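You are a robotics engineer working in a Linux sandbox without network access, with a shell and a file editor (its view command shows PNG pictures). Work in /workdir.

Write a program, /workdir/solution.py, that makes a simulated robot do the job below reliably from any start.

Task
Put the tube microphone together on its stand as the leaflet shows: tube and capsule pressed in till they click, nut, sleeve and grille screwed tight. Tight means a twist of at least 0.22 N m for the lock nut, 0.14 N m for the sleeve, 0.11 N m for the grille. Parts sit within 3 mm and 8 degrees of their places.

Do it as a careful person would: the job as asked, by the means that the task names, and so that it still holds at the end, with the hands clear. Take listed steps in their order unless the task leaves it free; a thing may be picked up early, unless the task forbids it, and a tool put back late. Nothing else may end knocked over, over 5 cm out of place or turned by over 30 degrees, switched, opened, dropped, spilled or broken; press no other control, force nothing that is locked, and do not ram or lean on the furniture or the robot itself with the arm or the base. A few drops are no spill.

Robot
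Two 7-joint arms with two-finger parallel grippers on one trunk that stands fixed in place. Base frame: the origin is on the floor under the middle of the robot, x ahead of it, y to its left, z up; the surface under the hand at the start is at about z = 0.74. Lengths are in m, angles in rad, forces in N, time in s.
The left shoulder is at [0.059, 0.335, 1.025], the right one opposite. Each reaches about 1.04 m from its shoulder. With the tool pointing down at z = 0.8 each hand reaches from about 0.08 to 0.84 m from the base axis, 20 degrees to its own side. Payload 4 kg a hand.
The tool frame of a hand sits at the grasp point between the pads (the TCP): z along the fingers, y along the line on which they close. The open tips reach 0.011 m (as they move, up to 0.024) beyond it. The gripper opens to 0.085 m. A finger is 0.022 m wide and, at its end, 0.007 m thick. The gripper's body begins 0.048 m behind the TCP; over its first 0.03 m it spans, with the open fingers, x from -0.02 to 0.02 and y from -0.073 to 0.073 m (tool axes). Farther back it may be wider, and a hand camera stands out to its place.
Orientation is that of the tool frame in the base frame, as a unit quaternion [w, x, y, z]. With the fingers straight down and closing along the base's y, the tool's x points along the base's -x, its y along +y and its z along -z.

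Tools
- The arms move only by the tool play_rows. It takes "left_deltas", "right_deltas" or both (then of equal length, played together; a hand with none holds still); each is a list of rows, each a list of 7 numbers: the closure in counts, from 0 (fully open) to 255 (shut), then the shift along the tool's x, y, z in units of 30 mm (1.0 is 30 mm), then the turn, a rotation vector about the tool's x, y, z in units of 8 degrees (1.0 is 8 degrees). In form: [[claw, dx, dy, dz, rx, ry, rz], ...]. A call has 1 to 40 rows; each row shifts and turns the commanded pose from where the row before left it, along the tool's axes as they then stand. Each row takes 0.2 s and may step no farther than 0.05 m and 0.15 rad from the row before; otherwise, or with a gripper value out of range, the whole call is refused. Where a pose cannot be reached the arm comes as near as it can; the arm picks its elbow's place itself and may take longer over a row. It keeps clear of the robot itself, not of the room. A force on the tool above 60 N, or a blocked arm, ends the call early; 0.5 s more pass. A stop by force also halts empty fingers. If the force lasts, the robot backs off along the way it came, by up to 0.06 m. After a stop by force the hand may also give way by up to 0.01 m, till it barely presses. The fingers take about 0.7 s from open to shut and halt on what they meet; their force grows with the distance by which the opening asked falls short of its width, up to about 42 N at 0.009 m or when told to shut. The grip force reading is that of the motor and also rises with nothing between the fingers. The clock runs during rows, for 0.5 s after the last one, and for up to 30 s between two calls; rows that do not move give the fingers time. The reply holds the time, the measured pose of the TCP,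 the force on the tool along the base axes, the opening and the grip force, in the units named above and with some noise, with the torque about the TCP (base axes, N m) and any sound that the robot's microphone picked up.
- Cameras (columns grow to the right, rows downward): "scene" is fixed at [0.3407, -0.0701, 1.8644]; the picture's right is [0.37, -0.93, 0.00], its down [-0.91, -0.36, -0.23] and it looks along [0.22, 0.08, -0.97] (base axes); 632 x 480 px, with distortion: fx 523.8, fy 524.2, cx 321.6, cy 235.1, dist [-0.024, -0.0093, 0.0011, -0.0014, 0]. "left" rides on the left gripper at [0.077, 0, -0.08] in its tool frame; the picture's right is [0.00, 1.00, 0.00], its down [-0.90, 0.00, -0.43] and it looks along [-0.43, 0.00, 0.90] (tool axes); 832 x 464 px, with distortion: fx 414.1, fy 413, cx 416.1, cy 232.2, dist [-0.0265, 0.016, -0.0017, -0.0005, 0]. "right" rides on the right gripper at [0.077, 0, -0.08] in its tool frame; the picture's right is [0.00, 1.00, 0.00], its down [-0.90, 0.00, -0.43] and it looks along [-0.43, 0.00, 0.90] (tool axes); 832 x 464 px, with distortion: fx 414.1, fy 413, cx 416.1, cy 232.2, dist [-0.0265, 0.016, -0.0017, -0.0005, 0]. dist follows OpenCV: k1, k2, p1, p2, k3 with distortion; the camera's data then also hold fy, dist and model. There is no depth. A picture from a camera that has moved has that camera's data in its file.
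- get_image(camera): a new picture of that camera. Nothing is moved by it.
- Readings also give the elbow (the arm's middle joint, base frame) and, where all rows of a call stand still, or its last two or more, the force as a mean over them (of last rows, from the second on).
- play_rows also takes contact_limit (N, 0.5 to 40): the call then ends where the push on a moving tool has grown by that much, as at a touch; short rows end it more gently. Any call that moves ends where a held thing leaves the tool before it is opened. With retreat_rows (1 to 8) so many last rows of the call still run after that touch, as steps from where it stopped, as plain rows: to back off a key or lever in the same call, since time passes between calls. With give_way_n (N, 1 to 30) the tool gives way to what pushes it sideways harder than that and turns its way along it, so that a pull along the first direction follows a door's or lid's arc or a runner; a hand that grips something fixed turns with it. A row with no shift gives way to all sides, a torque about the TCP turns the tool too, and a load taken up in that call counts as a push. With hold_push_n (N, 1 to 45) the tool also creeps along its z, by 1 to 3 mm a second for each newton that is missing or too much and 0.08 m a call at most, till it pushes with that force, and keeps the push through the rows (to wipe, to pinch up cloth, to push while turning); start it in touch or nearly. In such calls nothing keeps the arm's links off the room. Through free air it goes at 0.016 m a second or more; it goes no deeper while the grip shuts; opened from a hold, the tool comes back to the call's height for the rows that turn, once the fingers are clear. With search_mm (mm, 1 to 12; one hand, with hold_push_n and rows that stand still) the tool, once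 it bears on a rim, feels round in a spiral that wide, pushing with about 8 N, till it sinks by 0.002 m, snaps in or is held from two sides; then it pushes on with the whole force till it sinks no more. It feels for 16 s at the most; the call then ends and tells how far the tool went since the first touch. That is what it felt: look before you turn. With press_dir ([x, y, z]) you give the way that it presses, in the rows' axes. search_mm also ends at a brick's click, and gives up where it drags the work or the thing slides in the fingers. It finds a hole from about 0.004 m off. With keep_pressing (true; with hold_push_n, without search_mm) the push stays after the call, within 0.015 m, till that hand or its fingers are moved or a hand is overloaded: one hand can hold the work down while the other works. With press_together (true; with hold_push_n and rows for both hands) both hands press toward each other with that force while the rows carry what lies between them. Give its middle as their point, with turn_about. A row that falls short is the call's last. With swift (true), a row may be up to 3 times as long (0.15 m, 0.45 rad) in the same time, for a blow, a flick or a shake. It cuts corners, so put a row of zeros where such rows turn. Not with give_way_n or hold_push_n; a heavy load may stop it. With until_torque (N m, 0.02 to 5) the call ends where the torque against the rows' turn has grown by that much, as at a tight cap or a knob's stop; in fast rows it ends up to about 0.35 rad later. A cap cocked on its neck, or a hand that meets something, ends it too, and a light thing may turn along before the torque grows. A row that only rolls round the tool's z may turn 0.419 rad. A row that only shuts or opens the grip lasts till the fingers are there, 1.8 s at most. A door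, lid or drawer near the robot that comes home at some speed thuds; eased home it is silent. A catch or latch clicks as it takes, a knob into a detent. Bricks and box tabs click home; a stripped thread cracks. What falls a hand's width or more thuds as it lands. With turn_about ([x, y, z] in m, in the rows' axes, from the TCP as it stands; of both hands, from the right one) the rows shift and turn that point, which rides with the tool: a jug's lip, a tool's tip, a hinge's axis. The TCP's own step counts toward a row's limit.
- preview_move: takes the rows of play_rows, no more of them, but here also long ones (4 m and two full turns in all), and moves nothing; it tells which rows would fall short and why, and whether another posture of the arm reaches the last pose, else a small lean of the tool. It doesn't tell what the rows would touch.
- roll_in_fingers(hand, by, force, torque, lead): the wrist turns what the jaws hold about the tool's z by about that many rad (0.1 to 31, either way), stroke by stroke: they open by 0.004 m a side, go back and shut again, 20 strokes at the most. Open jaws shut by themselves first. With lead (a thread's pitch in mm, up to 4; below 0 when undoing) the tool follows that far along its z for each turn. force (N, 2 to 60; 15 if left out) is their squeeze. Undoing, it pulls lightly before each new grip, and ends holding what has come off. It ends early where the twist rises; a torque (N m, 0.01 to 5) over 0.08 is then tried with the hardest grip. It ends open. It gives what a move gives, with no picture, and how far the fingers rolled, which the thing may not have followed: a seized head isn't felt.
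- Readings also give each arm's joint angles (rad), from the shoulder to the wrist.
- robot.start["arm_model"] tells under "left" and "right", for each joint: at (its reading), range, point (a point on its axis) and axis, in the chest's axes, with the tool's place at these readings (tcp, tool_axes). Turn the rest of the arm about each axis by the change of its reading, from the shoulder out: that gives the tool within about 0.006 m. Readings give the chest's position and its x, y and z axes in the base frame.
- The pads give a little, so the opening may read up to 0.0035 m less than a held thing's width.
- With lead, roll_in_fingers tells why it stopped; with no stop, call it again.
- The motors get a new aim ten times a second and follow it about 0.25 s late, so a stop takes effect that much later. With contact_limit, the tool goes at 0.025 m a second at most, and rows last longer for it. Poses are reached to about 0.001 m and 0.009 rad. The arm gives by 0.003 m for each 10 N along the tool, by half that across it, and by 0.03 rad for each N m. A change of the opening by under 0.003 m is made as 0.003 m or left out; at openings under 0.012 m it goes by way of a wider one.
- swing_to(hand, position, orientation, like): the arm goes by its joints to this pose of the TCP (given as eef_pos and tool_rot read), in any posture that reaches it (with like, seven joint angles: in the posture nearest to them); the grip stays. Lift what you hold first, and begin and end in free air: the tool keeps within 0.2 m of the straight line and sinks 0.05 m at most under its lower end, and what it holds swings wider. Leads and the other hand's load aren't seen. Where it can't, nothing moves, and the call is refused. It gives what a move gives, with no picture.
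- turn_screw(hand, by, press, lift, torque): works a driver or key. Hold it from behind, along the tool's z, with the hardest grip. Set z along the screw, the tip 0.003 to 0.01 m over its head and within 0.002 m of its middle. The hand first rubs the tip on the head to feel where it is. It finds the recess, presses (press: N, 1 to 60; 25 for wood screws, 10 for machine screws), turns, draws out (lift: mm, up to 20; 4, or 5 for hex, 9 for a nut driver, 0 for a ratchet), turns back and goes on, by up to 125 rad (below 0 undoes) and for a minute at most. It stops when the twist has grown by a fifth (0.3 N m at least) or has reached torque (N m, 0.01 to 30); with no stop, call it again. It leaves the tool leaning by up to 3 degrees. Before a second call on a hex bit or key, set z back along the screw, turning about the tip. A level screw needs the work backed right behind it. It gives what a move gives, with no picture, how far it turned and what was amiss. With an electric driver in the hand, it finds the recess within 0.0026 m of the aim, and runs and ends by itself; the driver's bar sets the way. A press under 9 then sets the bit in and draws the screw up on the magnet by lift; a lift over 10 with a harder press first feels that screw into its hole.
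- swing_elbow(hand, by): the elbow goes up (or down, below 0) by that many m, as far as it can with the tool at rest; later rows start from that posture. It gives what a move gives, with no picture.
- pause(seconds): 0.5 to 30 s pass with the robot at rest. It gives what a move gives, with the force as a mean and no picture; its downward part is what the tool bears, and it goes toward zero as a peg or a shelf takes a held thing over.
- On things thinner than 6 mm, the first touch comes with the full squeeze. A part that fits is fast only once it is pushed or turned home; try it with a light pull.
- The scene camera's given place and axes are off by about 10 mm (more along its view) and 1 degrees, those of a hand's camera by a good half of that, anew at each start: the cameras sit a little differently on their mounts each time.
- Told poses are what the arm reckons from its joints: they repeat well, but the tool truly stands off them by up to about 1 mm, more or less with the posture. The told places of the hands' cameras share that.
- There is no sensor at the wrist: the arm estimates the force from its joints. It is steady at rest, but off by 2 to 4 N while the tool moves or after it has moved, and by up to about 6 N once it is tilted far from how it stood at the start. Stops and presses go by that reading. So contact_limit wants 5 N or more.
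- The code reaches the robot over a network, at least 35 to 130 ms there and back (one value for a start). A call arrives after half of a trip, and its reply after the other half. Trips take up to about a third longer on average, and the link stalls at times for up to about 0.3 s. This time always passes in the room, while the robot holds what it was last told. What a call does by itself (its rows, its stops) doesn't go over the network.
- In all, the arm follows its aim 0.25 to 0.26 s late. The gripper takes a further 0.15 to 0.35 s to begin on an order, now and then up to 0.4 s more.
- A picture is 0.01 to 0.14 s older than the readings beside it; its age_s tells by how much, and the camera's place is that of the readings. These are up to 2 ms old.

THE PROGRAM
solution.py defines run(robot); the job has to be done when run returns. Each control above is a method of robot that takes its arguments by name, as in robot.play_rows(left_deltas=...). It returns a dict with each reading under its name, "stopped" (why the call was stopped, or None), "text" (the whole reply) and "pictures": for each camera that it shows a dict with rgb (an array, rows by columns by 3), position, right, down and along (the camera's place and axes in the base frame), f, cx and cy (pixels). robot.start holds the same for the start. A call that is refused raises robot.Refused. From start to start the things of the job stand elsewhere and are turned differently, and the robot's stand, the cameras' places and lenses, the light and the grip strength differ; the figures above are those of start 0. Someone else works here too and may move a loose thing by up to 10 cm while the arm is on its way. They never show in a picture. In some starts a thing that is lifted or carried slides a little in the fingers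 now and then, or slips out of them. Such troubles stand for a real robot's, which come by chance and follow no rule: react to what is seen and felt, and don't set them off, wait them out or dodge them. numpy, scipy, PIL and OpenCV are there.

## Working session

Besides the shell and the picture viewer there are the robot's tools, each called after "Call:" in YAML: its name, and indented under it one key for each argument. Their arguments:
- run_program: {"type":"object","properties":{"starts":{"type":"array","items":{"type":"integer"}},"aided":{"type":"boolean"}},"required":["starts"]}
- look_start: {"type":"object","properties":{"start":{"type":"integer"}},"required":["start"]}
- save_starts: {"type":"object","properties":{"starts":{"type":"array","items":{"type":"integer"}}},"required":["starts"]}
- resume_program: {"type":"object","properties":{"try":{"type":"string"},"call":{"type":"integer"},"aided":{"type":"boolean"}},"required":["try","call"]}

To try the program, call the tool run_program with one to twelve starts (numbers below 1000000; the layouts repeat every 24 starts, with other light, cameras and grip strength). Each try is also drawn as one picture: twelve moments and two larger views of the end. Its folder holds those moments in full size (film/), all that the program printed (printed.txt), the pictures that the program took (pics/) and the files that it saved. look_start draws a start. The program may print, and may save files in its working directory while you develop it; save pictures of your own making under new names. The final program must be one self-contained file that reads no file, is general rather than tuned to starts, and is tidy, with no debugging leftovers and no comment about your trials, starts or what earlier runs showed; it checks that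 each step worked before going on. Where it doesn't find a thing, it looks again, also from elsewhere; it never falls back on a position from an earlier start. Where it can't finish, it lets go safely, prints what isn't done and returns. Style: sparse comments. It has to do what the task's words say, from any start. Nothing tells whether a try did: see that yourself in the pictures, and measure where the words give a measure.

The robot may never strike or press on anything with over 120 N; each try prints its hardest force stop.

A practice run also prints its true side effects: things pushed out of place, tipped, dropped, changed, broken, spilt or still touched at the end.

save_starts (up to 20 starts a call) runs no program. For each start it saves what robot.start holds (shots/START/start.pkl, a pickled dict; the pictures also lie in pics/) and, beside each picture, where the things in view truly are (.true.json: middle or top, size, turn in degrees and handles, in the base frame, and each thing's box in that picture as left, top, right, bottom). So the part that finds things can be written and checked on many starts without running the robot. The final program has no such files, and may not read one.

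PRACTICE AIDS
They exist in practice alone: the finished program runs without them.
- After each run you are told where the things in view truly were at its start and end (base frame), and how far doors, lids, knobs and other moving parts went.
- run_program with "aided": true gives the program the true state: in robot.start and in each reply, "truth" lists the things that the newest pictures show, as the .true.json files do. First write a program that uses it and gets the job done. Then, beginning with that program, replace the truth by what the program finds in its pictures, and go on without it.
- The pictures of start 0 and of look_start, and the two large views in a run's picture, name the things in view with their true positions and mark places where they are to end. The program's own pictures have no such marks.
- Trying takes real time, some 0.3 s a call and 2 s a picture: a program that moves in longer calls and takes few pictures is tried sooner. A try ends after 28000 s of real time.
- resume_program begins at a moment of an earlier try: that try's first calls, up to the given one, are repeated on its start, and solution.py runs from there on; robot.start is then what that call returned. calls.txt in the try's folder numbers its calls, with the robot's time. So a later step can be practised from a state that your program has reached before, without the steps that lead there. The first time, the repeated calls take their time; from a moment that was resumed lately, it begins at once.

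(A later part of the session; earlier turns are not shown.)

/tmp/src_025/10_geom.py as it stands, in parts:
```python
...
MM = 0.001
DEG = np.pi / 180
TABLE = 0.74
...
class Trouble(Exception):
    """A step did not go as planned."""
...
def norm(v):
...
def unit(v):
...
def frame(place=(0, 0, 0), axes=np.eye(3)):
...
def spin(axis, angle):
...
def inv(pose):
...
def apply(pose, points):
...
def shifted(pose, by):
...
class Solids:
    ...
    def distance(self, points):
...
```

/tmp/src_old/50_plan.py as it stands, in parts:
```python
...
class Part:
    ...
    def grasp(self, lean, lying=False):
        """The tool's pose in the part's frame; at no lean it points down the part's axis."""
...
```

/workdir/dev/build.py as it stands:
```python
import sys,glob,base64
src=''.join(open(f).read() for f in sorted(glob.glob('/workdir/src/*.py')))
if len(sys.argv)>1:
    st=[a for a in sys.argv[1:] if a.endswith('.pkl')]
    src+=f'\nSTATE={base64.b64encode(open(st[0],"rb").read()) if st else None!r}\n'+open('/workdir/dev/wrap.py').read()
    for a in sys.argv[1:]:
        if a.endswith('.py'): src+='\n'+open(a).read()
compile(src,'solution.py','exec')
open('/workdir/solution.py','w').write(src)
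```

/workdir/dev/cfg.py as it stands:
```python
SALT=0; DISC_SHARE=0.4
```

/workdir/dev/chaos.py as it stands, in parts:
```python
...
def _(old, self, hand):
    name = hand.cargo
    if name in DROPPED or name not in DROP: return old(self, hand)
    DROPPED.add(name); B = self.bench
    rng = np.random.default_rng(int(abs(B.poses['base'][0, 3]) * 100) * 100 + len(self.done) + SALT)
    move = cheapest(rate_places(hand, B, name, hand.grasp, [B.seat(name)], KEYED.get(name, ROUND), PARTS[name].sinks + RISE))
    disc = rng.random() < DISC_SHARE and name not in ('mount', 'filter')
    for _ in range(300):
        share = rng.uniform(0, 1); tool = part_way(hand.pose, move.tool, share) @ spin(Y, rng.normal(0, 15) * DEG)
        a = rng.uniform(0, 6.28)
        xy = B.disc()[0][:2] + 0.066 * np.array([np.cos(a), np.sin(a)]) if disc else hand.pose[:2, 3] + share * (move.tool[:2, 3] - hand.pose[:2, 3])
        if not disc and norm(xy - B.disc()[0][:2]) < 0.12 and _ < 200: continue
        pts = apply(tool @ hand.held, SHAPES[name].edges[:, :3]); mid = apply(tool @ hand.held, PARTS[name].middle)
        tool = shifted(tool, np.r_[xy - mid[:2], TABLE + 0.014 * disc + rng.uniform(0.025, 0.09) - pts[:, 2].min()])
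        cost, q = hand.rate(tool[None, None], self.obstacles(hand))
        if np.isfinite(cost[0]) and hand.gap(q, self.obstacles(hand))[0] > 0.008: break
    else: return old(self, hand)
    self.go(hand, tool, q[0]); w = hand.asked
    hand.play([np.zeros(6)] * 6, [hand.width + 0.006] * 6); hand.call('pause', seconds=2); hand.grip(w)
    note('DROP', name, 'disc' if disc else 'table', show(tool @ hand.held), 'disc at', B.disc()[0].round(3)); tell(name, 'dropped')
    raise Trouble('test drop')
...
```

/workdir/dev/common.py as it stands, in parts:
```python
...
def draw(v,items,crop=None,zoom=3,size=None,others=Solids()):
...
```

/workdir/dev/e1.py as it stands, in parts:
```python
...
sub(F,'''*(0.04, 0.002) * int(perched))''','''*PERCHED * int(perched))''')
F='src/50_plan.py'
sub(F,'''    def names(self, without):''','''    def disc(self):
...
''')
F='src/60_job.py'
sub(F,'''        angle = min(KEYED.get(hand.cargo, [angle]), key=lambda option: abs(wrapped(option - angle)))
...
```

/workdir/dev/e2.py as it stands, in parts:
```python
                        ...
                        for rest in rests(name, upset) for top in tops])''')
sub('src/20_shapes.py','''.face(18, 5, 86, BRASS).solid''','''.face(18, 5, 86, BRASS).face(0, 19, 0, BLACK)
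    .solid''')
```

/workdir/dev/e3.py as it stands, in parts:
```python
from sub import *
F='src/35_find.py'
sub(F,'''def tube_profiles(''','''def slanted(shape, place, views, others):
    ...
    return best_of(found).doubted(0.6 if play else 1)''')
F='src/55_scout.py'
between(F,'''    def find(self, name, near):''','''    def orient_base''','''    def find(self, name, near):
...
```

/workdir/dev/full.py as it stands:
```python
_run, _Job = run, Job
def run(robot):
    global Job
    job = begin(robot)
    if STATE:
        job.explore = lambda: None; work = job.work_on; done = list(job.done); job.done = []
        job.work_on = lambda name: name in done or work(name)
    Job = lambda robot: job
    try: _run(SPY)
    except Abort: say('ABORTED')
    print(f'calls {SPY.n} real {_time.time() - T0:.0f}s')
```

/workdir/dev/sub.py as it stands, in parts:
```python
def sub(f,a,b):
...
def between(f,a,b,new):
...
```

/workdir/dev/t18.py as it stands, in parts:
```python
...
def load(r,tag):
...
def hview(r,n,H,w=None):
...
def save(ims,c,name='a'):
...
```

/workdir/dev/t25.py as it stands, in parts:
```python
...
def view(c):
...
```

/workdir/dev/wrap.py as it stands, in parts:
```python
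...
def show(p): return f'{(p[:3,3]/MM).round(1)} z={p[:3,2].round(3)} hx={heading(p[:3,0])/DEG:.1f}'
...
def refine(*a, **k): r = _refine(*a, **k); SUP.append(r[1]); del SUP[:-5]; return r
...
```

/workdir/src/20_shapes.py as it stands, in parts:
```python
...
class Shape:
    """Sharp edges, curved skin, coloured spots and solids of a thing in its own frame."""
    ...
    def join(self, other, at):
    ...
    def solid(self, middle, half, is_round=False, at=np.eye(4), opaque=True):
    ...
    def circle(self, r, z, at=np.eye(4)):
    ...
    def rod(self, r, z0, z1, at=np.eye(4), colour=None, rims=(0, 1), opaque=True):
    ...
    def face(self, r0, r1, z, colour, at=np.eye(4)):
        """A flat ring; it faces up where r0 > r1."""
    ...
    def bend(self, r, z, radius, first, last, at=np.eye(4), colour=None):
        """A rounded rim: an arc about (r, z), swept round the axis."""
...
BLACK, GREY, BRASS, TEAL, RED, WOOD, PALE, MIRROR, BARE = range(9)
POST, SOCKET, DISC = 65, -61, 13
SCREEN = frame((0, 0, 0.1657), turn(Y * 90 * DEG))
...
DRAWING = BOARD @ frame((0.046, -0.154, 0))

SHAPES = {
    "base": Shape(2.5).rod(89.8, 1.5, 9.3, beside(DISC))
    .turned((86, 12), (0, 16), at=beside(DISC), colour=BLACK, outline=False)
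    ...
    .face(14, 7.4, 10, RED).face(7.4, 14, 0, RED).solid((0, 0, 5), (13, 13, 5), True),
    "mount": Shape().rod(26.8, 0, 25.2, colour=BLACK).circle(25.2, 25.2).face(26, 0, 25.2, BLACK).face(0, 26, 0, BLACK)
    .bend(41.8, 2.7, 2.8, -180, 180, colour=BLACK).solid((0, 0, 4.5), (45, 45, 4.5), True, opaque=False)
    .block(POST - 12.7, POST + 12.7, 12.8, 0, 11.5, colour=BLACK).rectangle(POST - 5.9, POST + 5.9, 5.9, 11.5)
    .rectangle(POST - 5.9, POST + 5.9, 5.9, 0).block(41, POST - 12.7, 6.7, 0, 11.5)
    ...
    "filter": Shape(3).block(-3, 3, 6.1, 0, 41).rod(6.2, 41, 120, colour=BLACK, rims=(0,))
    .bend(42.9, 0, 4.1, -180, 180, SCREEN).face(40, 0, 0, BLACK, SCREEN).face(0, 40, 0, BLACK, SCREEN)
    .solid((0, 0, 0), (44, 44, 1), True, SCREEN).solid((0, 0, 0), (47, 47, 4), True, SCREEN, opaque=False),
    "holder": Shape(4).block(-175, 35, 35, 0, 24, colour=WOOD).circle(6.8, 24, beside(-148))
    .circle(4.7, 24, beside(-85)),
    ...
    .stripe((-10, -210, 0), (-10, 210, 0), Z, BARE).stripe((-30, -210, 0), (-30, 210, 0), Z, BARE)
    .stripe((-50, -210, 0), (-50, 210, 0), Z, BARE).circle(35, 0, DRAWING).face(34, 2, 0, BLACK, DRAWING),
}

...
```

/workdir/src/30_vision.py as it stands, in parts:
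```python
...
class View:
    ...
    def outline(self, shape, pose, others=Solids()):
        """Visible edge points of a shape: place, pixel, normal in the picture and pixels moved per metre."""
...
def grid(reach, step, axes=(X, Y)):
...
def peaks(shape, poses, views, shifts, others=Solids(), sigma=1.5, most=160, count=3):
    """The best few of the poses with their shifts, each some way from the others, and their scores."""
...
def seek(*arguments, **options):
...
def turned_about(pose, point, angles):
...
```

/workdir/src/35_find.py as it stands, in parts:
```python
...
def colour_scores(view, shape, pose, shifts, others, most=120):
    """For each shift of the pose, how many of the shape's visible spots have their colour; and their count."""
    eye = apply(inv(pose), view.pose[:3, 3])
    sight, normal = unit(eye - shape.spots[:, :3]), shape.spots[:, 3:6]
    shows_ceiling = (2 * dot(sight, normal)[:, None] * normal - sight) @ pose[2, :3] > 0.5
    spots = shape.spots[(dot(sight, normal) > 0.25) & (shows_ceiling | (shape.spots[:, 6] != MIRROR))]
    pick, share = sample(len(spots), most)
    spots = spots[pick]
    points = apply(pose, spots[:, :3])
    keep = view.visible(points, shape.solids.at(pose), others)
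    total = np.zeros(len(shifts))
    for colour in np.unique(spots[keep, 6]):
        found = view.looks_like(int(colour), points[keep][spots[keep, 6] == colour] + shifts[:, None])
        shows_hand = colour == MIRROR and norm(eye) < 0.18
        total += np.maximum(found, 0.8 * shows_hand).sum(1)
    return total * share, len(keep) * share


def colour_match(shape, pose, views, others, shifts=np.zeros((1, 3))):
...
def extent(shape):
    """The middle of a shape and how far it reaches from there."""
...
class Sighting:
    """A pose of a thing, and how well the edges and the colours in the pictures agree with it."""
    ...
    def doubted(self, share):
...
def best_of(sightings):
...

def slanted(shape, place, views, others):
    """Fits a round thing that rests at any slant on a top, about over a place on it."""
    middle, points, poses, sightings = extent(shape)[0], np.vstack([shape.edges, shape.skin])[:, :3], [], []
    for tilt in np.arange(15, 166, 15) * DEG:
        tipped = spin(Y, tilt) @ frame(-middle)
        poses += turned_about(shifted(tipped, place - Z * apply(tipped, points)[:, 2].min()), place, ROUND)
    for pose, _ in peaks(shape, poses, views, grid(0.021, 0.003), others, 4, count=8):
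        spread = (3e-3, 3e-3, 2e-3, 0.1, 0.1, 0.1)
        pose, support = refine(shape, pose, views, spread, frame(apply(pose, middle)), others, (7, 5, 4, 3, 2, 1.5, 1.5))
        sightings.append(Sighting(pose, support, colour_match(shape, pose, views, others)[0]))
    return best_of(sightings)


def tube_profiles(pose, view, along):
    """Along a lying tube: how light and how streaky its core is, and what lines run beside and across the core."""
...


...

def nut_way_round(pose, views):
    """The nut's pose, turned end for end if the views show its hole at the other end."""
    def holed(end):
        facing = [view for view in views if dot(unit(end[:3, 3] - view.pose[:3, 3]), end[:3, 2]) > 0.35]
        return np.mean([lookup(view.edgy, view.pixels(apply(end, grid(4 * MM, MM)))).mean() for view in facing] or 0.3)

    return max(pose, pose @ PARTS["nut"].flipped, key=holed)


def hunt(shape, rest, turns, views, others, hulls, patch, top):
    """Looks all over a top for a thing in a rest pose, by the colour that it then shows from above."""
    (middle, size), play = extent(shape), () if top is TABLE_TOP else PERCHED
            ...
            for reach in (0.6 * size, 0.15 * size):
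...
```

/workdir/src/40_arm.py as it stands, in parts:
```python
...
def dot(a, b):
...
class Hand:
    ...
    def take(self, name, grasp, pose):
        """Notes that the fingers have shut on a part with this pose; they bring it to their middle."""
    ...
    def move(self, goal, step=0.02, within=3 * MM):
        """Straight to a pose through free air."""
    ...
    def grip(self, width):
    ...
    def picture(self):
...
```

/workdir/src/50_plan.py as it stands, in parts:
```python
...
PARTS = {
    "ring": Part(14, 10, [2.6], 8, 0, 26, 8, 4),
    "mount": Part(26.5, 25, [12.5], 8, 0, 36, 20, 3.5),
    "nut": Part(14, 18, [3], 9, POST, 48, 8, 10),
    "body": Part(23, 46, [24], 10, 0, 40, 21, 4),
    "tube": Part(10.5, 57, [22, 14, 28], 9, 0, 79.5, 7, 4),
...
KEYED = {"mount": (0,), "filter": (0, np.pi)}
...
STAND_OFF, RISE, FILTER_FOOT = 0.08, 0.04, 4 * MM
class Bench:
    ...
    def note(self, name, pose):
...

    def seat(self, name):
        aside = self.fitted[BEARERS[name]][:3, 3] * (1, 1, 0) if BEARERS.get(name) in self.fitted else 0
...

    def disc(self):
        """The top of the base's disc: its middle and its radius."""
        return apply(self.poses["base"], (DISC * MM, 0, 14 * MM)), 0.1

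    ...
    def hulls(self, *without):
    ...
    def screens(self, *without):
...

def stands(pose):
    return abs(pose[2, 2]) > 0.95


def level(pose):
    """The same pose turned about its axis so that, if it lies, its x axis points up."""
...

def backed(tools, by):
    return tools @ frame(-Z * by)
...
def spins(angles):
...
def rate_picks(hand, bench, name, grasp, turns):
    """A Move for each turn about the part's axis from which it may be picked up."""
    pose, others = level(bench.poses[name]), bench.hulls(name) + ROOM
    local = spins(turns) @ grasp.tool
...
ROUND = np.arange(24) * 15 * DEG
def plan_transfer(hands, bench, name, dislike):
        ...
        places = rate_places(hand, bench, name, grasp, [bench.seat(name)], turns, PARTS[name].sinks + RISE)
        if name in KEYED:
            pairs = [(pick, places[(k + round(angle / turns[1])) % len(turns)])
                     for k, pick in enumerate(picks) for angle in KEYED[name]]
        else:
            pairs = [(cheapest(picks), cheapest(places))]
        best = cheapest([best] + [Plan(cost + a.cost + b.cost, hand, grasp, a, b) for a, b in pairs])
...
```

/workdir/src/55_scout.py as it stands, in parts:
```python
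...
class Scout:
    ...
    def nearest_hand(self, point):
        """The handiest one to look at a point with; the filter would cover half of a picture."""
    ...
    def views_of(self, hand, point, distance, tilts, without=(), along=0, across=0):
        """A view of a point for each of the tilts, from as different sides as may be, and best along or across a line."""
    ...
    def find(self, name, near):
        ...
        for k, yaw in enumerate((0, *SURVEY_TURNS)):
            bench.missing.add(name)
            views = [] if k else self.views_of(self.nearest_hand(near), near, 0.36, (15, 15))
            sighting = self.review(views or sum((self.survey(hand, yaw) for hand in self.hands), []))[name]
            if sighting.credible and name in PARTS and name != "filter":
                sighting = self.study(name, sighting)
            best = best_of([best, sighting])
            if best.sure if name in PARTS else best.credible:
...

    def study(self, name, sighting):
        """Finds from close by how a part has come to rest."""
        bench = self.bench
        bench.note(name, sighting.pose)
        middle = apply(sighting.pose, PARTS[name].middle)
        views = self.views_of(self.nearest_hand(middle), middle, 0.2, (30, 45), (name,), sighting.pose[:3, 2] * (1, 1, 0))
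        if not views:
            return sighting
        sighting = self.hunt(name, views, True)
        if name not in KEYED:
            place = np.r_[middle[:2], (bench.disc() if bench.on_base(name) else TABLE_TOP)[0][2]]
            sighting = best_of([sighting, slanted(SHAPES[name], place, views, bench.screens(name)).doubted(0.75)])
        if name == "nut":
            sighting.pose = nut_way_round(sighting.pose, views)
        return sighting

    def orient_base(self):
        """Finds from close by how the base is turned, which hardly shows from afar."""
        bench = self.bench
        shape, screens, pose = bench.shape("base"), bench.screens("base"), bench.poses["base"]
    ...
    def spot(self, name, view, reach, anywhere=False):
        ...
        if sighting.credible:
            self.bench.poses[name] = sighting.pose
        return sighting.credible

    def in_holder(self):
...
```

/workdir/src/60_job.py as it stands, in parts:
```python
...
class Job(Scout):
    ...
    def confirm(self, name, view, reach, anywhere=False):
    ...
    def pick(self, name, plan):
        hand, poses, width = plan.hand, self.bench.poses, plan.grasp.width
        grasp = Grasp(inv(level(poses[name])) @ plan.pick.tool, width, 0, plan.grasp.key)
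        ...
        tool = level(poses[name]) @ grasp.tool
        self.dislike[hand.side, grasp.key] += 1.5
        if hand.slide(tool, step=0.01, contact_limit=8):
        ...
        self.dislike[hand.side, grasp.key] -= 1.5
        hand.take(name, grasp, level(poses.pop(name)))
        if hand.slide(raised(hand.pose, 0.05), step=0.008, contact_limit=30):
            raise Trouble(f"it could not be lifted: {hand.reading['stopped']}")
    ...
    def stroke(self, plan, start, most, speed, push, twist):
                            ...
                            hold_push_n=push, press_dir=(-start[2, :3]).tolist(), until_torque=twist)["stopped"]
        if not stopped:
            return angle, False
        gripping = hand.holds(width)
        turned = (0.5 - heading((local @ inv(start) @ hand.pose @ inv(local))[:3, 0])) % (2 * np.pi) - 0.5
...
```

View /workdir/pics/a.png

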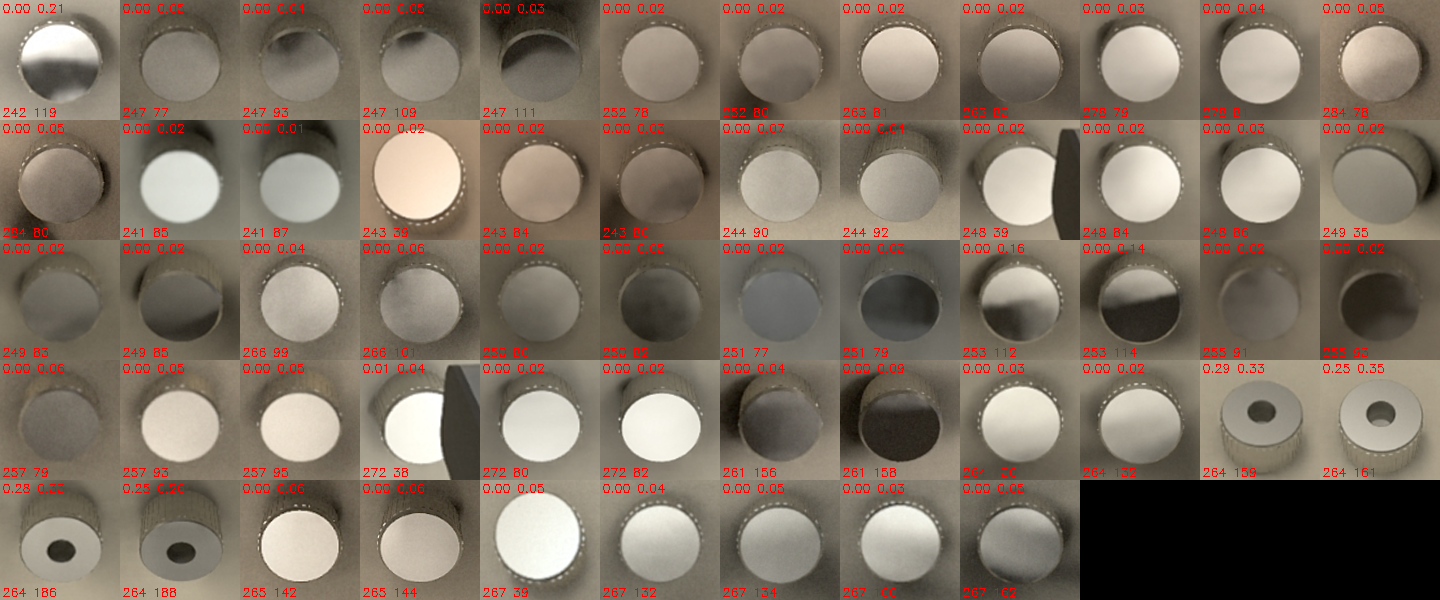

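```bash
cd /workdir/dev; cat > p40.py <<'E'
from sub import *
sub('src/50_plan.py','(DISC * MM, 0, 14 * MM)), 0.1','(DISC * MM, 0, 16 * MM)), 0.1')
between('src/50_plan.py','def stands(pose):','def backed(','''def stands(pose):
    return abs(pose[2, 2]) > 0.7


''')
sub('src/50_plan.py','''    def seat(self, name):''','''    def levelled(self, name):
        """A loose part's pose; a round one that lies is turned about its axis so that its x axis points up."""
        pose = self.poses[name]
        if stands(pose) or name in KEYED:
            return pose
        side = unit(np.cross(pose[:3, 2], Z))
        return frame(pose[:3, 3], np.array([np.cross(side, pose[:3, 2]), side, pose[:3, 2]]).T)

    def seat(self, name):''')
sub('src/50_plan.py','level(bench.poses[name]), bench','bench.levelled(name), bench')
between('src/60_job.py','        hand, poses, width = plan.hand','        self.dislike[hand.side, grasp.key] += 1.5','''        hand, bench, grasp, width = plan.hand, self.bench, plan.grasp, plan.grasp.width
        local = inv(bench.levelled(name)) @ plan.pick.tool
        hand.move(backed(plan.pick.tool, STAND_OFF / 2))
        self.confirm(name, hand.picture(), 3 * MM)
        tool = bench.levelled(name) @ local
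''')
sub('src/60_job.py','''        hand.take(name, grasp, level(poses.pop(name)))
''','''        if name in KEYED:
            grasp.tool = local
        hand.take(name, grasp, tool @ inv(grasp.tool))
        del bench.poses[name]
''')
sub('src/60_job.py','''        if not stopped:
            return angle, False
''','''        if hand.pose[2, 3] < start[2, 3] - 0.012:
            hand.grip(plan.pick.opening)
            raise Trouble("the fingers do not meet it on its thread")
        if not stopped:
            return angle, False
''')
sub('src/35_find.py','norm(eye) < 0.18','norm(eye) < 0.215')
between('src/35_find.py','def nut_way_round','def hunt(','''def nut_way_round(pose, views):
    """The nut's pose, turned end for end if the views show its hole at the other end."""
    def holed(end):
        facing = [view for view in views if dot(unit(end[:3, 3] - view.pose[:3, 3]), end[:3, 2]) > 0.35
                  and len(view.outline(NUT_HOLE, end)[0]) > 8]
        return max((refine(NUT_HOLE, end, [view], (6e-4, 6e-4, 6e-4, 0, 0, 0))[1] for view in facing), default=0.06)

    return max(pose, pose @ PARTS["nut"].flipped, key=holed)


''')
between('src/35_find.py','def slanted(','def tube_profiles','''def slanted(name, place, views, others, rises):
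    """Fits a part that rests at any slant, about over a place and by one of the rises above it."""
    shape, (core, at, most) = SHAPES[name], ROUND_CORES.get(name, (SHAPES[name], np.eye(4), 165))
    middle, points, poses, sightings = extent(core)[0], np.vstack([core.edges, core.skin])[:, :3], [], []
    for tilt in np.arange(15, most + 1, 15) * DEG:
        tipped = spin(Y, tilt) @ frame(-middle)
        poses += turned_about(shifted(tipped, place - Z * apply(tipped, points)[:, 2].min()), place, ROUND)
    shifts = (grid(0.024, 0.004) + np.multiply.outer(rises, Z)[:, None]).reshape(-1, 3)
    spread = (3e-3, 3e-3, 3e-3, 0.1, 0.1, 0.1)
    for pose, _ in peaks(core, poses, views, shifts, others, 4, count=8):
        pose = refine(core, pose, views, spread, frame(apply(pose, middle)), others, (7, 5, 4, 3))[0]
        if name in KEYED:
            pose = seek(shape, pose @ spins(np.arange(120) * 3 * DEG) @ inv(at), views, np.zeros((1, 3)), others, 2.5, 400)[0]
        pose, support = refine(shape, pose, views, spread, frame(apply(pose @ at, middle)), others, (4, 3, 2, 1.5, 1.5))
        sightings.append(Sighting(pose, support, colour_match(shape, pose, views, others)[0]))
    return best_of(sightings)


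''')
sub('src/20_shapes.py','''    "mount": Shape().rod(26.8, 0, 25.2, colour=BLACK).circle(25.2, 25.2).face(26, 0, 25.2, BLACK).face(0, 26, 0, BLACK)
    .bend(41.8, 2.7, 2.8, -180, 180, colour=BLACK).solid((0, 0, 4.5), (45, 45, 4.5), True, opaque=False)
''','''    "mount": Shape().join(CUP, np.eye(4)).solid((0, 0, 4.5), (45, 45, 4.5), True, opaque=False)
''')
sub('src/20_shapes.py','''    .bend(42.9, 0, 4.1, -180, 180, SCREEN).face(40, 0, 0, BLACK, SCREEN).face(0, 40, 0, BLACK, SCREEN)
    .solid((0, 0, 0), (44, 44, 1), True, SCREEN).solid((0, 0, 0), (47, 47, 4), True, SCREEN, opaque=False),
''','''    .join(GAUZE, SCREEN).solid((0, 0, 0), (47, 47, 4), True, SCREEN, opaque=False),
''')
sub('src/20_shapes.py','''
SHAPES = {''','''CUP = (Shape().rod(26.8, 0, 25.2, colour=BLACK).circle(25.2, 25.2).face(26, 0, 25.2, BLACK).face(0, 26, 0, BLACK)
       .bend(41.8, 2.7, 2.8, -180, 180, colour=BLACK))
GAUZE = (Shape(3).bend(42.9, 0, 4.1, -180, 180).face(40, 0, 0, BLACK).face(0, 40, 0, BLACK)
         .solid((0, 0, 0), (44, 44, 1), True))
NUT_HOLE = Shape(0.8).circle(4.3, 0)
ROUND_CORES = {"mount": (CUP, np.eye(4), 60), "filter": (GAUZE, SCREEN, 90)}  # with their place and greatest slant

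SHAPES = {''')
sub('src/20_shapes.py','''.circle(35, 0, DRAWING).face(34, 2, 0, BLACK, DRAWING),''','''.circle(35, 0, DRAWING).face(34, 2, 0, BLACK, DRAWING)
    .solid((-7, 0, 10), (11, 210, 10), opaque=False),''')
between('src/55_scout.py','            if sighting.credible and name in PARTS and name != "filter":','            best = best_of([best','''            if sighting.pose is not None and name in PARTS:
                sighting = self.study(name, sighting)
''')
sub('src/55_scout.py','''            bench.missing.add(name)
            raise Trouble(f"the {name} was not found")''','''            raise LookupError(f"the {name} was not found")''')
between('src/55_scout.py','    def study(self','    def orient_base','''    def study(self, name, sighting):
        """Finds from close by how a part has come to rest."""
        bench, part = self.bench, PARTS[name]
        bench.note(name, sighting.pose)
        if name == "filter" and self.in_holder():
            return sighting
        middle, along = apply(sighting.pose, part.middle), sighting.pose[:3, 2] * (1, 1, 0)
        views = self.views_of(self.nearest_hand(middle), middle, max(0.225, 1.3 * part.length), (30, 45), (name,), along)
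        if not views:
            return sighting
        place = np.r_[apply(sighting.pose, SCREEN[:3, 3] if name == "filter" else part.middle)[:2], TABLE]
        propped = bench.hulls(name, *bench.missing).distance(place) < part.length + 0.03
        rises = np.arange(0, 0.025 if propped else MM, 0.008)
        sighting = best_of([self.hunt(name, views, True), slanted(name, place, views, bench.screens(name), rises).doubted(0.75)])
        if name == "nut":
            sighting.pose = nut_way_round(sighting.pose, views)
        return sighting

''')
sub('src/55_scout.py','''            self.bench.poses[name] = sighting.pose
        return sighting.credible''','''            self.bench.poses[name] = nut_way_round(sighting.pose, [view]) if anywhere and name == "nut" else sighting.pose
        return sighting.credible''')
E
python3 p40.py; grep -n "level(" ../src/*.py; grep -n "hunt mount\|TRUTH.*mount\|DROP mount" ../runs/033_start259/log.txt | head -8 | cut -c1-150
cat > t63.py <<'E'
from t52 import *
class S(Scout):
    def __init__(s,b): s.bench=b
r='033_start259'
b,H=load(r,'mount'); b.missing.add('mount'); s=S(b); ims=[]
for ns in ((124,126),(124,126,133)):
    V=[hview(r,n,H,0.06) for n in ns]; t=time.time(); x=s.hunt('mount',V,True); print(r,ns,x.pose is not None and show(x.pose),round(x.support,2),round(x.colour,2),round(time.time()-t,1))
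    place=np.r_[apply(x.pose,PARTS['mount'].middle)[:2],TABLE] if x.pose is not None else np.array([0.68,0.21,TABLE])
    t=time.time(); x=slanted('mount',place,V,b.screens('mount'),np.arange(0,0.025,0.008)); print('   slanted',show(x.pose),round(x.support,2),round(x.colour,2),round(time.time()-t,1))
    ims+=[draw(v,[(SHAPES['mount'],x.pose)],size=350,others=b.screens('mount')) for v in V]
save(ims,5)
E
python3 t63.py
```

```text
25:  hunt mount [669.8 333.4 739.6] z=[-0.  0.  1.] hx=-8.5 sup 0.44 col 0.90
133:  hunt mount [670.  333.3 740.4] z=[ 0. -0.  1.] hx=-8.8 sup 0.46 col 0.94
147:  DROP mount table [667.1 333.9 816.5] z=[ 0.168 -0.236  0.957] hx=-8.3 disc at [0.646 0.128 0.754]
149:  TRUTH dropped mount [0.681, 0.328, 0.751] yaw -90.0 tilt 0 [0.739, 0.764]
159:  hunt mount [665.  329.1 739.9] z=[-0. -0.  1.] hx=-0.1 sup 0.43 col 0.92
164:  hunt mount [665.3 328.7 740.6] z=[0. 0. 1.] hx=-0.3 sup 0.37 col 0.96
167:  TRUTH found mount [0.681, 0.328, 0.751] yaw -90.0 tilt 0 [0.739, 0.764]
172:  hunt mount [665.3 329.3 740.4] z=[0. 0. 1.] hx=-0.5 sup 0.43 col 0.94
033_start259 (124, 126) [671.16 226.3  757.06] z=[0.062 0.077 0.995] hx=-27.7 0.08 0.72 47.2
   slanted [668.98 224.8  760.45] z=[0.389 0.311 0.867] hx=-30.8 0.35 0.91 17.6
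033_start259 (124, 126, 133) [669.98 225.46 765.09] z=[-0.  0. -1.] hx=31.9 0.09 0.73 77.7
   slanted [669.1  224.94 761.28] z=[0.39  0.311 0.867] hx=-30.8 0.32 0.91 27.2
```

View /workdir/pics/a.png

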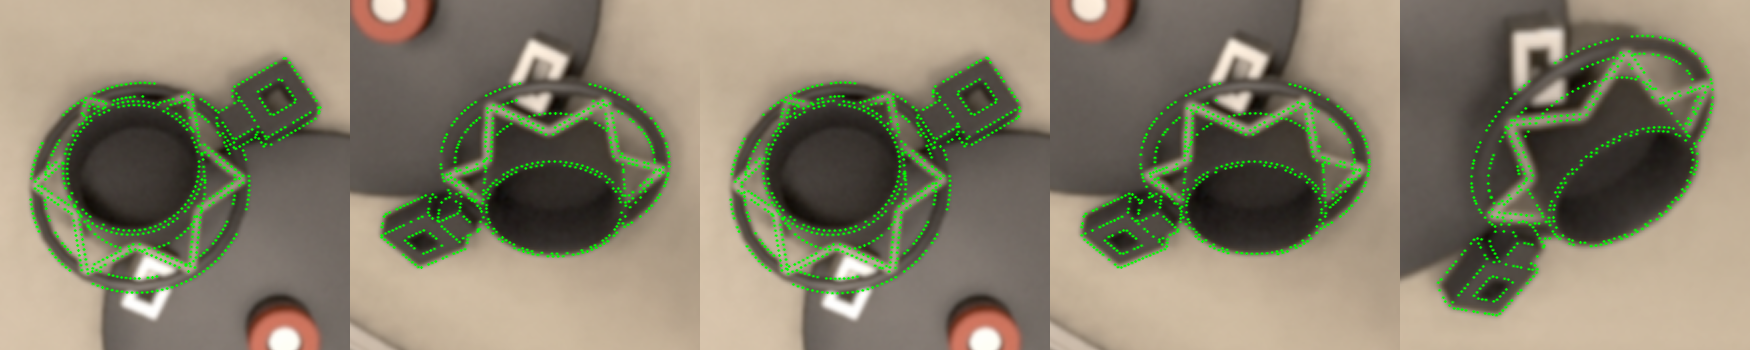

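```bash
cd /workdir; echo 'SALT=1; DISC_SHARE=0.15; DROP=["mount","nut","body","grille","filter"]' > dev/cfg.py; sed -i 's/TABLE + 0.014 \* disc/TABLE + 0.016 * disc/' dev/chaos.py; python3 dev/build.py dev/cfg.py dev/chaos.py dev/full.py
```

```text
(no output)
```

Call:
run_program:
  starts: [251,257,259,261,262,264]
  aided: true

```text
start 251: the program ran to its end; ended at 661 s after 254 calls; force stops 0; side effects: none; picture: runs/034_start251/film.png
truly, at the start (base frame, m): stand base middle [0.614, 0.109, 0.768], turned -92.0 degrees; rubber ring middle [0.763, 0.346, 0.745], turned 19.0 degrees; shock mount middle [0.646, 0.281, 0.751], turned -96.0 degrees; microphone body middle [0.463, 0.404, 0.763], turned -78.0 degrees; pop filter middle [0.669, -0.179, 0.851], turned -67.0 degrees; lock nut middle [0.55, 0.406, 0.749], turned 157.0 degrees; vacuum tube middle [0.471, 0.03, 0.75], turned 139.0 degrees; sleeve middle [0.729, -0.077, 0.763], turned 109.0 degrees; capsule middle [0.486, -0.239, 0.752], turned 48.0 degrees; grille middle [0.611, -0.044, 0.763], turned 42.0 degrees; parts holder middle [0.604, -0.206, 0.752], turned -67.0 degrees
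truly, at the end (base frame, m): stand base middle [0.614, 0.109, 0.768], turned -92.0 degrees; shock mount middle [0.617, 0.109, 0.787], turned -92.0 degrees; microphone body middle [0.463, 0.404, 0.763], turned -78.0 degrees; pop filter middle [0.669, -0.179, 0.851], turned -67.0 degrees; lock nut middle [0.631, 0.311, 0.754], turned -101.0 degrees; vacuum tube middle [0.471, 0.03, 0.75], turned 139.0 degrees; sleeve middle [0.729, -0.077, 0.763], turned 109.0 degrees; grille middle [0.611, -0.044, 0.763], turned 42.0 degrees
mount: test drop; trying again
nut: test drop; trying again
nut: it could not be lifted: stopped in row 6 (left hand): the held thing left the tool; the commanded pose is now the measured one; trying again
Traceback (most recent call last):
  File "solution.py", line 2337, in _
    try: return old(self)
                ~~~^^^^^^
  File "solution.py", line 1826, in assemble
    raise Trouble(f"the {name} could not be fitted")
<run_path>.Trouble: the nut could not be fitted

Stopped: the nut could not be fitted
Not done: lock nut screwed tight; body in the cup; tube pressed in; sleeve screwed tight; capsule pressed in; grille screwed tight; pop filter in its socket
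calls 254 real 977s

start 257: the program ran to its end; ended at 1528 s after 507 calls; force stops 0; side effects: none; picture: runs/034_start257/film.png
truly, at the start (base frame, m): stand base middle [0.467, 0.146, 0.768], turned 148.0 degrees; rubber ring middle [0.631, -0.035, 0.745], turned 156.0 degrees; shock mount middle [0.725, 0.267, 0.751], turned -104.0 degrees; microphone body middle [0.785, 0.462, 0.763], turned -136.0 degrees; pop filter middle [0.731, -0.119, 0.851], turned -92.0 degrees; lock nut middle [0.55, 0.31, 0.749], turned 177.0 degrees; vacuum tube middle [0.643, 0.103, 0.75], turned 6.0 degrees; sleeve middle [0.724, 0.111, 0.763], turned 8.0 degrees; capsule middle [0.543, -0.037, 0.752], turned 19.0 degrees; grille middle [0.411, -0.128, 0.763], turned -157.0 degrees; parts holder middle [0.662, -0.116, 0.752], turned -92.0 degrees
truly, at the end (base frame, m): stand base middle [0.449, 0.088, 0.768], turned 149.0 degrees; shock mount middle [0.447, 0.086, 0.787], turned 148.0 degrees; microphone body middle [0.457, 0.1, 0.803], turned -105.0 degrees; pop filter middle [0.557, -0.023, 0.753], turned -26.0 degrees; lock nut middle [0.422, 0.043, 0.797], turned 79.0 degrees; sleeve middle [0.457, 0.1, 0.861], turned 65.0 degrees; grille middle [0.457, 0.1, 0.925], turned 76.0 degrees
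mount: test drop; trying again
nut: test drop; trying again
body: test drop; trying again
grille: test drop; trying again
filter: test drop; trying again
filter: it is not where it was; trying again
^^^
  File "solution.py", line 2282, in <lambda>
    old = getattr(cls, name); setattr(cls, name, lambda self, *a, **k: f(old, self, *a, **k))
                                                                       ~^^^^^^^^^^^^^^^^^^^^
  File "solution.py", line 2408, in _
    try: old(self, name, near)
         ~~~^^^^^^^^^^^^^^^^^^
  File "solution.py", line 1682, in find
    sighting = self.study(name, sighting)
  File "solution.py", line 1705, in study
    sighting = best_of([self.hunt(name, views, True), slanted(name, place, views, bench.screens(name), rises).doubted(0.75)])
                                                      ~~~~~~~^^^^^^^^^^^^^^^^^^^^^^^^^^^^^^^^^^^^^^^^^^^^^^^^
  File "solution.py", line 2414, in slanted
    def slanted(*a): s = _slanted(*a); note('slanted', show(s.pose), sg(s)); return s
                         ~~~~~~~~^^^^
  File "solution.py", line 684, in slanted
    for pose, _ in peaks(core, poses, views, shifts, others, 4, count=8):
                   ~~~~~^^^^^^^^^^^^^^^^^^^^^^^^^^^^^^^^^^^^^^^^^^^^^^^^
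  File "solution.py", line 521, in peaks
    scores[norm(marks - marks[k, j]).max(-1) < 2.1 * MM] = -1
           ~~~~~~~~~~~~~~~~~~~~~~~~~~~~~^^^^
    return umr_maximum(a, axis, None, out, keepdims, initial, where)
ValueError: zero-size array to reduction operation maximum which has no identity

Stopped: zero-size array to reduction operation maximum which has no identity
Not done: pop filter in its socket
calls 505 real 1732s

start 259: the program ran to its end; ended at 1695 s after 573 calls; force stops 0; side effects: none; picture: runs/034_start259/film.png
truly, at the start (base frame, m): stand base middle [0.646, 0.127, 0.768], turned -174.0 degrees; rubber ring middle [0.388, 0.156, 0.745], turned -134.0 degrees; shock mount middle [0.686, 0.33, 0.751], turned -99.0 degrees; microphone body middle [0.708, 0.526, 0.763], turned -109.0 degrees; pop filter middle [0.7, -0.13, 0.851], turned -90.0 degrees; lock nut middle [0.655, 0.459, 0.749], turned -117.0 degrees; vacuum tube middle [0.462, 0.014, 0.75], turned 120.0 degrees; sleeve middle [0.598, -0.254, 0.763], turned -140.0 degrees; capsule middle [0.529, -0.069, 0.752], turned -27.0 degrees; grille middle [0.432, 0.228, 0.763], turned 0.0 degrees; parts holder middle [0.63, -0.13, 0.752], turned -90.0 degrees
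truly, at the end (base frame, m): stand base middle [0.647, 0.127, 0.768], turned -174.0 degrees; shock mount middle [0.648, 0.124, 0.787], turned -175.0 degrees; microphone body middle [0.647, 0.14, 0.803], turned -112.0 degrees; pop filter middle [0.731, -0.133, 0.772], turned -66.0 degrees; lock nut middle [0.652, 0.075, 0.797], turned -66.0 degrees; sleeve middle [0.647, 0.14, 0.861], turned 153.0 degrees; grille middle [0.647, 0.14, 0.925], turned -174.0 degrees
mount: test drop; trying again
mount: it is not where it was; trying again
nut: test drop; trying again
body: test drop; trying again
body: the left arm was stopped: stopped (left hand): the held thing left the tool; the commanded pose is now the measured one; trying again
grille: test drop; trying again
grille: it is not where it was; trying again
filter: test drop; trying again
filter: it is not where it was; trying again
^^^
  File "solution.py", line 2282, in <lambda>
    old = getattr(cls, name); setattr(cls, name, lambda self, *a, **k: f(old, self, *a, **k))
                                                                       ~^^^^^^^^^^^^^^^^^^^^
  File "solution.py", line 2408, in _
    try: old(self, name, near)
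         ~~~^^^^^^^^^^^^^^^^^^
  File "solution.py", line 1682, in find
    sighting = self.study(name, sighting)
  File "solution.py", line 1705, in study
    sighting = best_of([self.hunt(name, views, True), slanted(name, place, views, bench.screens(name), rises).doubted(0.75)])
                                                      ~~~~~~~^^^^^^^^^^^^^^^^^^^^^^^^^^^^^^^^^^^^^^^^^^^^^^^^
  File "solution.py", line 2414, in slanted
    def slanted(*a): s = _slanted(*a); note('slanted', show(s.pose), sg(s)); return s
                         ~~~~~~~~^^^^
  File "solution.py", line 684, in slanted
    for pose, _ in peaks(core, poses, views, shifts, others, 4, count=8):
                   ~~~~~^^^^^^^^^^^^^^^^^^^^^^^^^^^^^^^^^^^^^^^^^^^^^^^^
  File "solution.py", line 521, in peaks
    scores[norm(marks - marks[k, j]).max(-1) < 2.1 * MM] = -1
           ~~~~~~~~~~~~~~~~~~~~~~~~~~~~~^^^^
    return umr_maximum(a, axis, None, out, keepdims, initial, where)
ValueError: zero-size array to reduction operation maximum which has no identity

Stopped: zero-size array to reduction operation maximum which has no identity
Not done: pop filter in its socket
calls 572 real 2084s

start 261: the program ran to its end; ended at 147 s after 41 calls; force stops 0; side effects: none; picture: runs/034_start261/film.png
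truly, at the start (base frame, m): stand base middle [0.489, 0.108, 0.768], turned -98.0 degrees; rubber ring middle [0.646, 0.142, 0.745], turned -135.0 degrees; shock mount middle [0.711, 0.309, 0.751], turned 11.0 degrees; microphone body middle [0.585, 0.406, 0.763], turned 62.0 degrees; pop filter middle [0.758, -0.163, 0.851], turned -101.0 degrees; lock nut middle [0.666, 0.5, 0.749], turned -85.0 degrees; vacuum tube middle [0.517, -0.109, 0.75], turned -18.0 degrees; sleeve middle [0.75, 0.007, 0.763], turned -179.0 degrees; capsule middle [0.515, -0.046, 0.752], turned -15.0 degrees; grille middle [0.767, -0.276, 0.763], turned 51.0 degrees; parts holder middle [0.689, -0.15, 0.752], turned -101.0 degrees
truly, at the end (base frame, m): stand base middle [0.498, 0.204, 0.768], turned -97.0 degrees; rubber ring middle [0.646, 0.142, 0.745], turned -135.0 degrees; shock mount middle [0.711, 0.309, 0.751], turned 11.0 degrees; microphone body middle [0.585, 0.406, 0.763], turned 62.0 degrees; pop filter middle [0.758, -0.163, 0.851], turned -101.0 degrees; lock nut middle [0.666, 0.5, 0.749], turned -85.0 degrees; vacuum tube middle [0.517, -0.109, 0.75], turned -18.0 degrees; sleeve middle [0.75, 0.007, 0.763], turned -179.0 degrees; capsule middle [0.515, -0.046, 0.752], turned -15.0 degrees; grille middle [0.767, -0.276, 0.763], turned 51.0 degrees
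se", middle)
    ~~~~~~~~~^^^^^^^^^^^^^^^^
  File "solution.py", line 2282, in <lambda>
    old = getattr(cls, name); setattr(cls, name, lambda self, *a, **k: f(old, self, *a, **k))
                                                                       ~^^^^^^^^^^^^^^^^^^^^
  File "solution.py", line 2408, in _
    try: old(self, name, near)
         ~~~^^^^^^^^^^^^^^^^^^
  File "solution.py", line 1690, in find
    self.orient_base()
    ~~~~~~~~~~~~~~~~^^
  File "solution.py", line 1715, in orient_base
    views = self.views_of(self.nearest_hand(middle), raised(pose, 0.04)[:3, 3], 0.26, (30, 30), ("base", *bench.fitted))
  File "solution.py", line 1589, in views_of
    self.go(hand, move.tool, move.posture)
    ~~~~~~~^^^^^^^^^^^^^^^^^^^^^^^^^^^^^^^
  File "solution.py", line 1541, in go
    hand.travel(tool, posture, self.obstacles(hand))
    ~~~~~~~~~~~^^^^^^^^^^^^^^^^^^^^^^^^^^^^^^^^^^^^^
  File "solution.py", line 1082, in travel
    self.swing(tools[at:to + 1], q[at:to + 1])
    ~~~~~~~~~~^^^^^^^^^^^^^^^^^^^^^^^^^^^^^^^^
  File "solution.py", line 1065, in swing
    return self.swing(tools[half:], postures[half:])
           ~~~~~~~~~~^^^^^^^^^^^^^^^^^^^^^^^^^^^^^^^
  File "solution.py", line 1063, in swing
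    return self.move(pose)
           ~~~~~~~~~^^^^^^
  File "solution.py", line 1137, in move
    raise Trouble(f"the {self.side} hand did not get to its place: {stopped or 'out of reach'}")
<run_path>.Trouble: the right hand did not get to its place: out of reach

Stopped: the right hand did not get to its place: out of reach
Not done: rubber ring on the spigot; shock mount on the post; lock nut screwed tight; body in the cup; tube pressed in; sleeve screwed tight; capsule pressed in; grille screwed tight; pop filter in its socket
calls 39 real 273s

start 262: the program ran to its end; ended at 1583 s after 556 calls; force stops 0; side effects: none; picture: runs/034_start262/film.png
truly, at the start (base frame, m): stand base middle [0.7, 0.07, 0.768], turned -82.0 degrees; rubber ring middle [0.588, 0.216, 0.745], turned 178.0 degrees; shock mount middle [0.539, 0.39, 0.751], turned -120.0 degrees; microphone body middle [0.703, 0.356, 0.763], turned 47.0 degrees; pop filter middle [0.73, -0.177, 0.851], turned -84.0 degrees; lock nut middle [0.68, 0.435, 0.749], turned 179.0 degrees; vacuum tube middle [0.582, -0.129, 0.751], turned 79.0 degrees; sleeve middle [0.488, -0.016, 0.763], turned -14.0 degrees; capsule middle [0.672, -0.266, 0.752], turned -106.0 degrees; grille middle [0.513, 0.173, 0.763], turned -136.0 degrees; parts holder middle [0.661, -0.185, 0.752], turned -84.0 degrees
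truly, at the end (base frame, m): stand base middle [0.701, 0.07, 0.768], turned -82.0 degrees; shock mount middle [0.704, 0.071, 0.787], turned -83.0 degrees; microphone body middle [0.689, 0.069, 0.803], turned -126.0 degrees; pop filter middle [0.58, -0.065, 0.747], turned -105.0 degrees; sleeve middle [0.689, 0.069, 0.861], turned -141.0 degrees; grille middle [0.689, 0.069, 0.925], turned 57.0 degrees
mount: test drop; trying again
nut: test drop; trying again
body: test drop; trying again
grille: test drop; trying again
filter: test drop; trying again
^^^
  File "solution.py", line 2282, in <lambda>
    old = getattr(cls, name); setattr(cls, name, lambda self, *a, **k: f(old, self, *a, **k))
                                                                       ~^^^^^^^^^^^^^^^^^^^^
  File "solution.py", line 2408, in _
    try: old(self, name, near)
         ~~~^^^^^^^^^^^^^^^^^^
  File "solution.py", line 1682, in find
    sighting = self.study(name, sighting)
  File "solution.py", line 1705, in study
    sighting = best_of([self.hunt(name, views, True), slanted(name, place, views, bench.screens(name), rises).doubted(0.75)])
                                                      ~~~~~~~^^^^^^^^^^^^^^^^^^^^^^^^^^^^^^^^^^^^^^^^^^^^^^^^
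  File "solution.py", line 2414, in slanted
    def slanted(*a): s = _slanted(*a); note('slanted', show(s.pose), sg(s)); return s
                         ~~~~~~~~^^^^
  File "solution.py", line 684, in slanted
    for pose, _ in peaks(core, poses, views, shifts, others, 4, count=8):
                   ~~~~~^^^^^^^^^^^^^^^^^^^^^^^^^^^^^^^^^^^^^^^^^^^^^^^^
  File "solution.py", line 521, in peaks
    scores[norm(marks - marks[k, j]).max(-1) < 2.1 * MM] = -1
           ~~~~~~~~~~~~~~~~~~~~~~~~~~~~~^^^^
    return umr_maximum(a, axis, None, out, keepdims, initial, where)
ValueError: zero-size array to reduction operation maximum which has no identity

Stopped: zero-size array to reduction operation maximum which has no identity
Not done: pop filter in its socket
calls 556 real 1923s

start 264: the program ran to its end; ended at 1850 s after 644 calls; force stops 0; side effects: none; picture: runs/034_start264/film.png
truly, at the start (base frame, m): stand base middle [0.68, 0.024, 0.768], turned 169.0 degrees; rubber ring middle [0.588, 0.287, 0.745], turned -42.0 degrees; shock mount middle [0.707, 0.333, 0.751], turned -118.0 degrees; microphone body middle [0.872, 0.446, 0.763], turned 77.0 degrees; pop filter middle [0.763, -0.168, 0.851], turned -94.0 degrees; lock nut middle [0.572, 0.17, 0.749], turned 61.0 degrees; vacuum tube middle [0.52, -0.154, 0.75], turned 16.0 degrees; sleeve middle [0.694, -0.308, 0.763], turned 126.0 degrees; capsule middle [0.541, -0.2, 0.752], turned -109.0 degrees; grille middle [0.524, 0.059, 0.763], turned 101.0 degrees; parts holder middle [0.694, -0.163, 0.752], turned -94.0 degrees
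truly, at the end (base frame, m): stand base middle [0.68, 0.024, 0.768], turned 169.0 degrees; shock mount middle [0.68, 0.022, 0.787], turned 168.0 degrees; microphone body middle [0.685, 0.038, 0.803], turned 90.0 degrees; pop filter middle [0.7, -0.133, 0.773], turned -114.0 degrees; lock nut middle [0.67, -0.027, 0.797], turned 105.0 degrees; sleeve middle [0.685, 0.038, 0.861], turned -142.0 degrees; grille middle [0.685, 0.038, 0.925], turned -149.0 degrees
ring: the fingers did not shut on it; trying again
mount: test drop; trying again
nut: test drop; trying again
body: test drop; trying again
grille: no way to grip it; trying again
grille: it is not where it was; trying again
grille: test drop; trying again
filter: test drop; trying again
filter: it is not where it was; trying again
^^^
  File "solution.py", line 2282, in <lambda>
    old = getattr(cls, name); setattr(cls, name, lambda self, *a, **k: f(old, self, *a, **k))
                                                                       ~^^^^^^^^^^^^^^^^^^^^
  File "solution.py", line 2408, in _
    try: old(self, name, near)
         ~~~^^^^^^^^^^^^^^^^^^
  File "solution.py", line 1682, in find
    sighting = self.study(name, sighting)
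  File "solution.py", line 1705, in study
    sighting = best_of([self.hunt(name, views, True), slanted(name, place, views, bench.screens(name), rises).doubted(0.75)])
                                                      ~~~~~~~^^^^^^^^^^^^^^^^^^^^^^^^^^^^^^^^^^^^^^^^^^^^^^^^
  File "solution.py", line 2414, in slanted
    def slanted(*a): s = _slanted(*a); note('slanted', show(s.pose), sg(s)); return s
                         ~~~~~~~~^^^^
  File "solution.py", line 684, in slanted
    for pose, _ in peaks(core, poses, views, shifts, others, 4, count=8):
                   ~~~~~^^^^^^^^^^^^^^^^^^^^^^^^^^^^^^^^^^^^^^^^^^^^^^^^
  File "solution.py", line 521, in peaks
    scores[norm(marks - marks[k, j]).max(-1) < 2.1 * MM] = -1
           ~~~~~~~~~~~~~~~~~~~~~~~~~~~~~^^^^
    return umr_maximum(a, axis, None, out, keepdims, initial, where)
ValueError: zero-size array to reduction operation maximum which has no identity

Stopped: zero-size array to reduction operation maximum which has no identity
Not done: pop filter in its socket
calls 644 real 2154s
```

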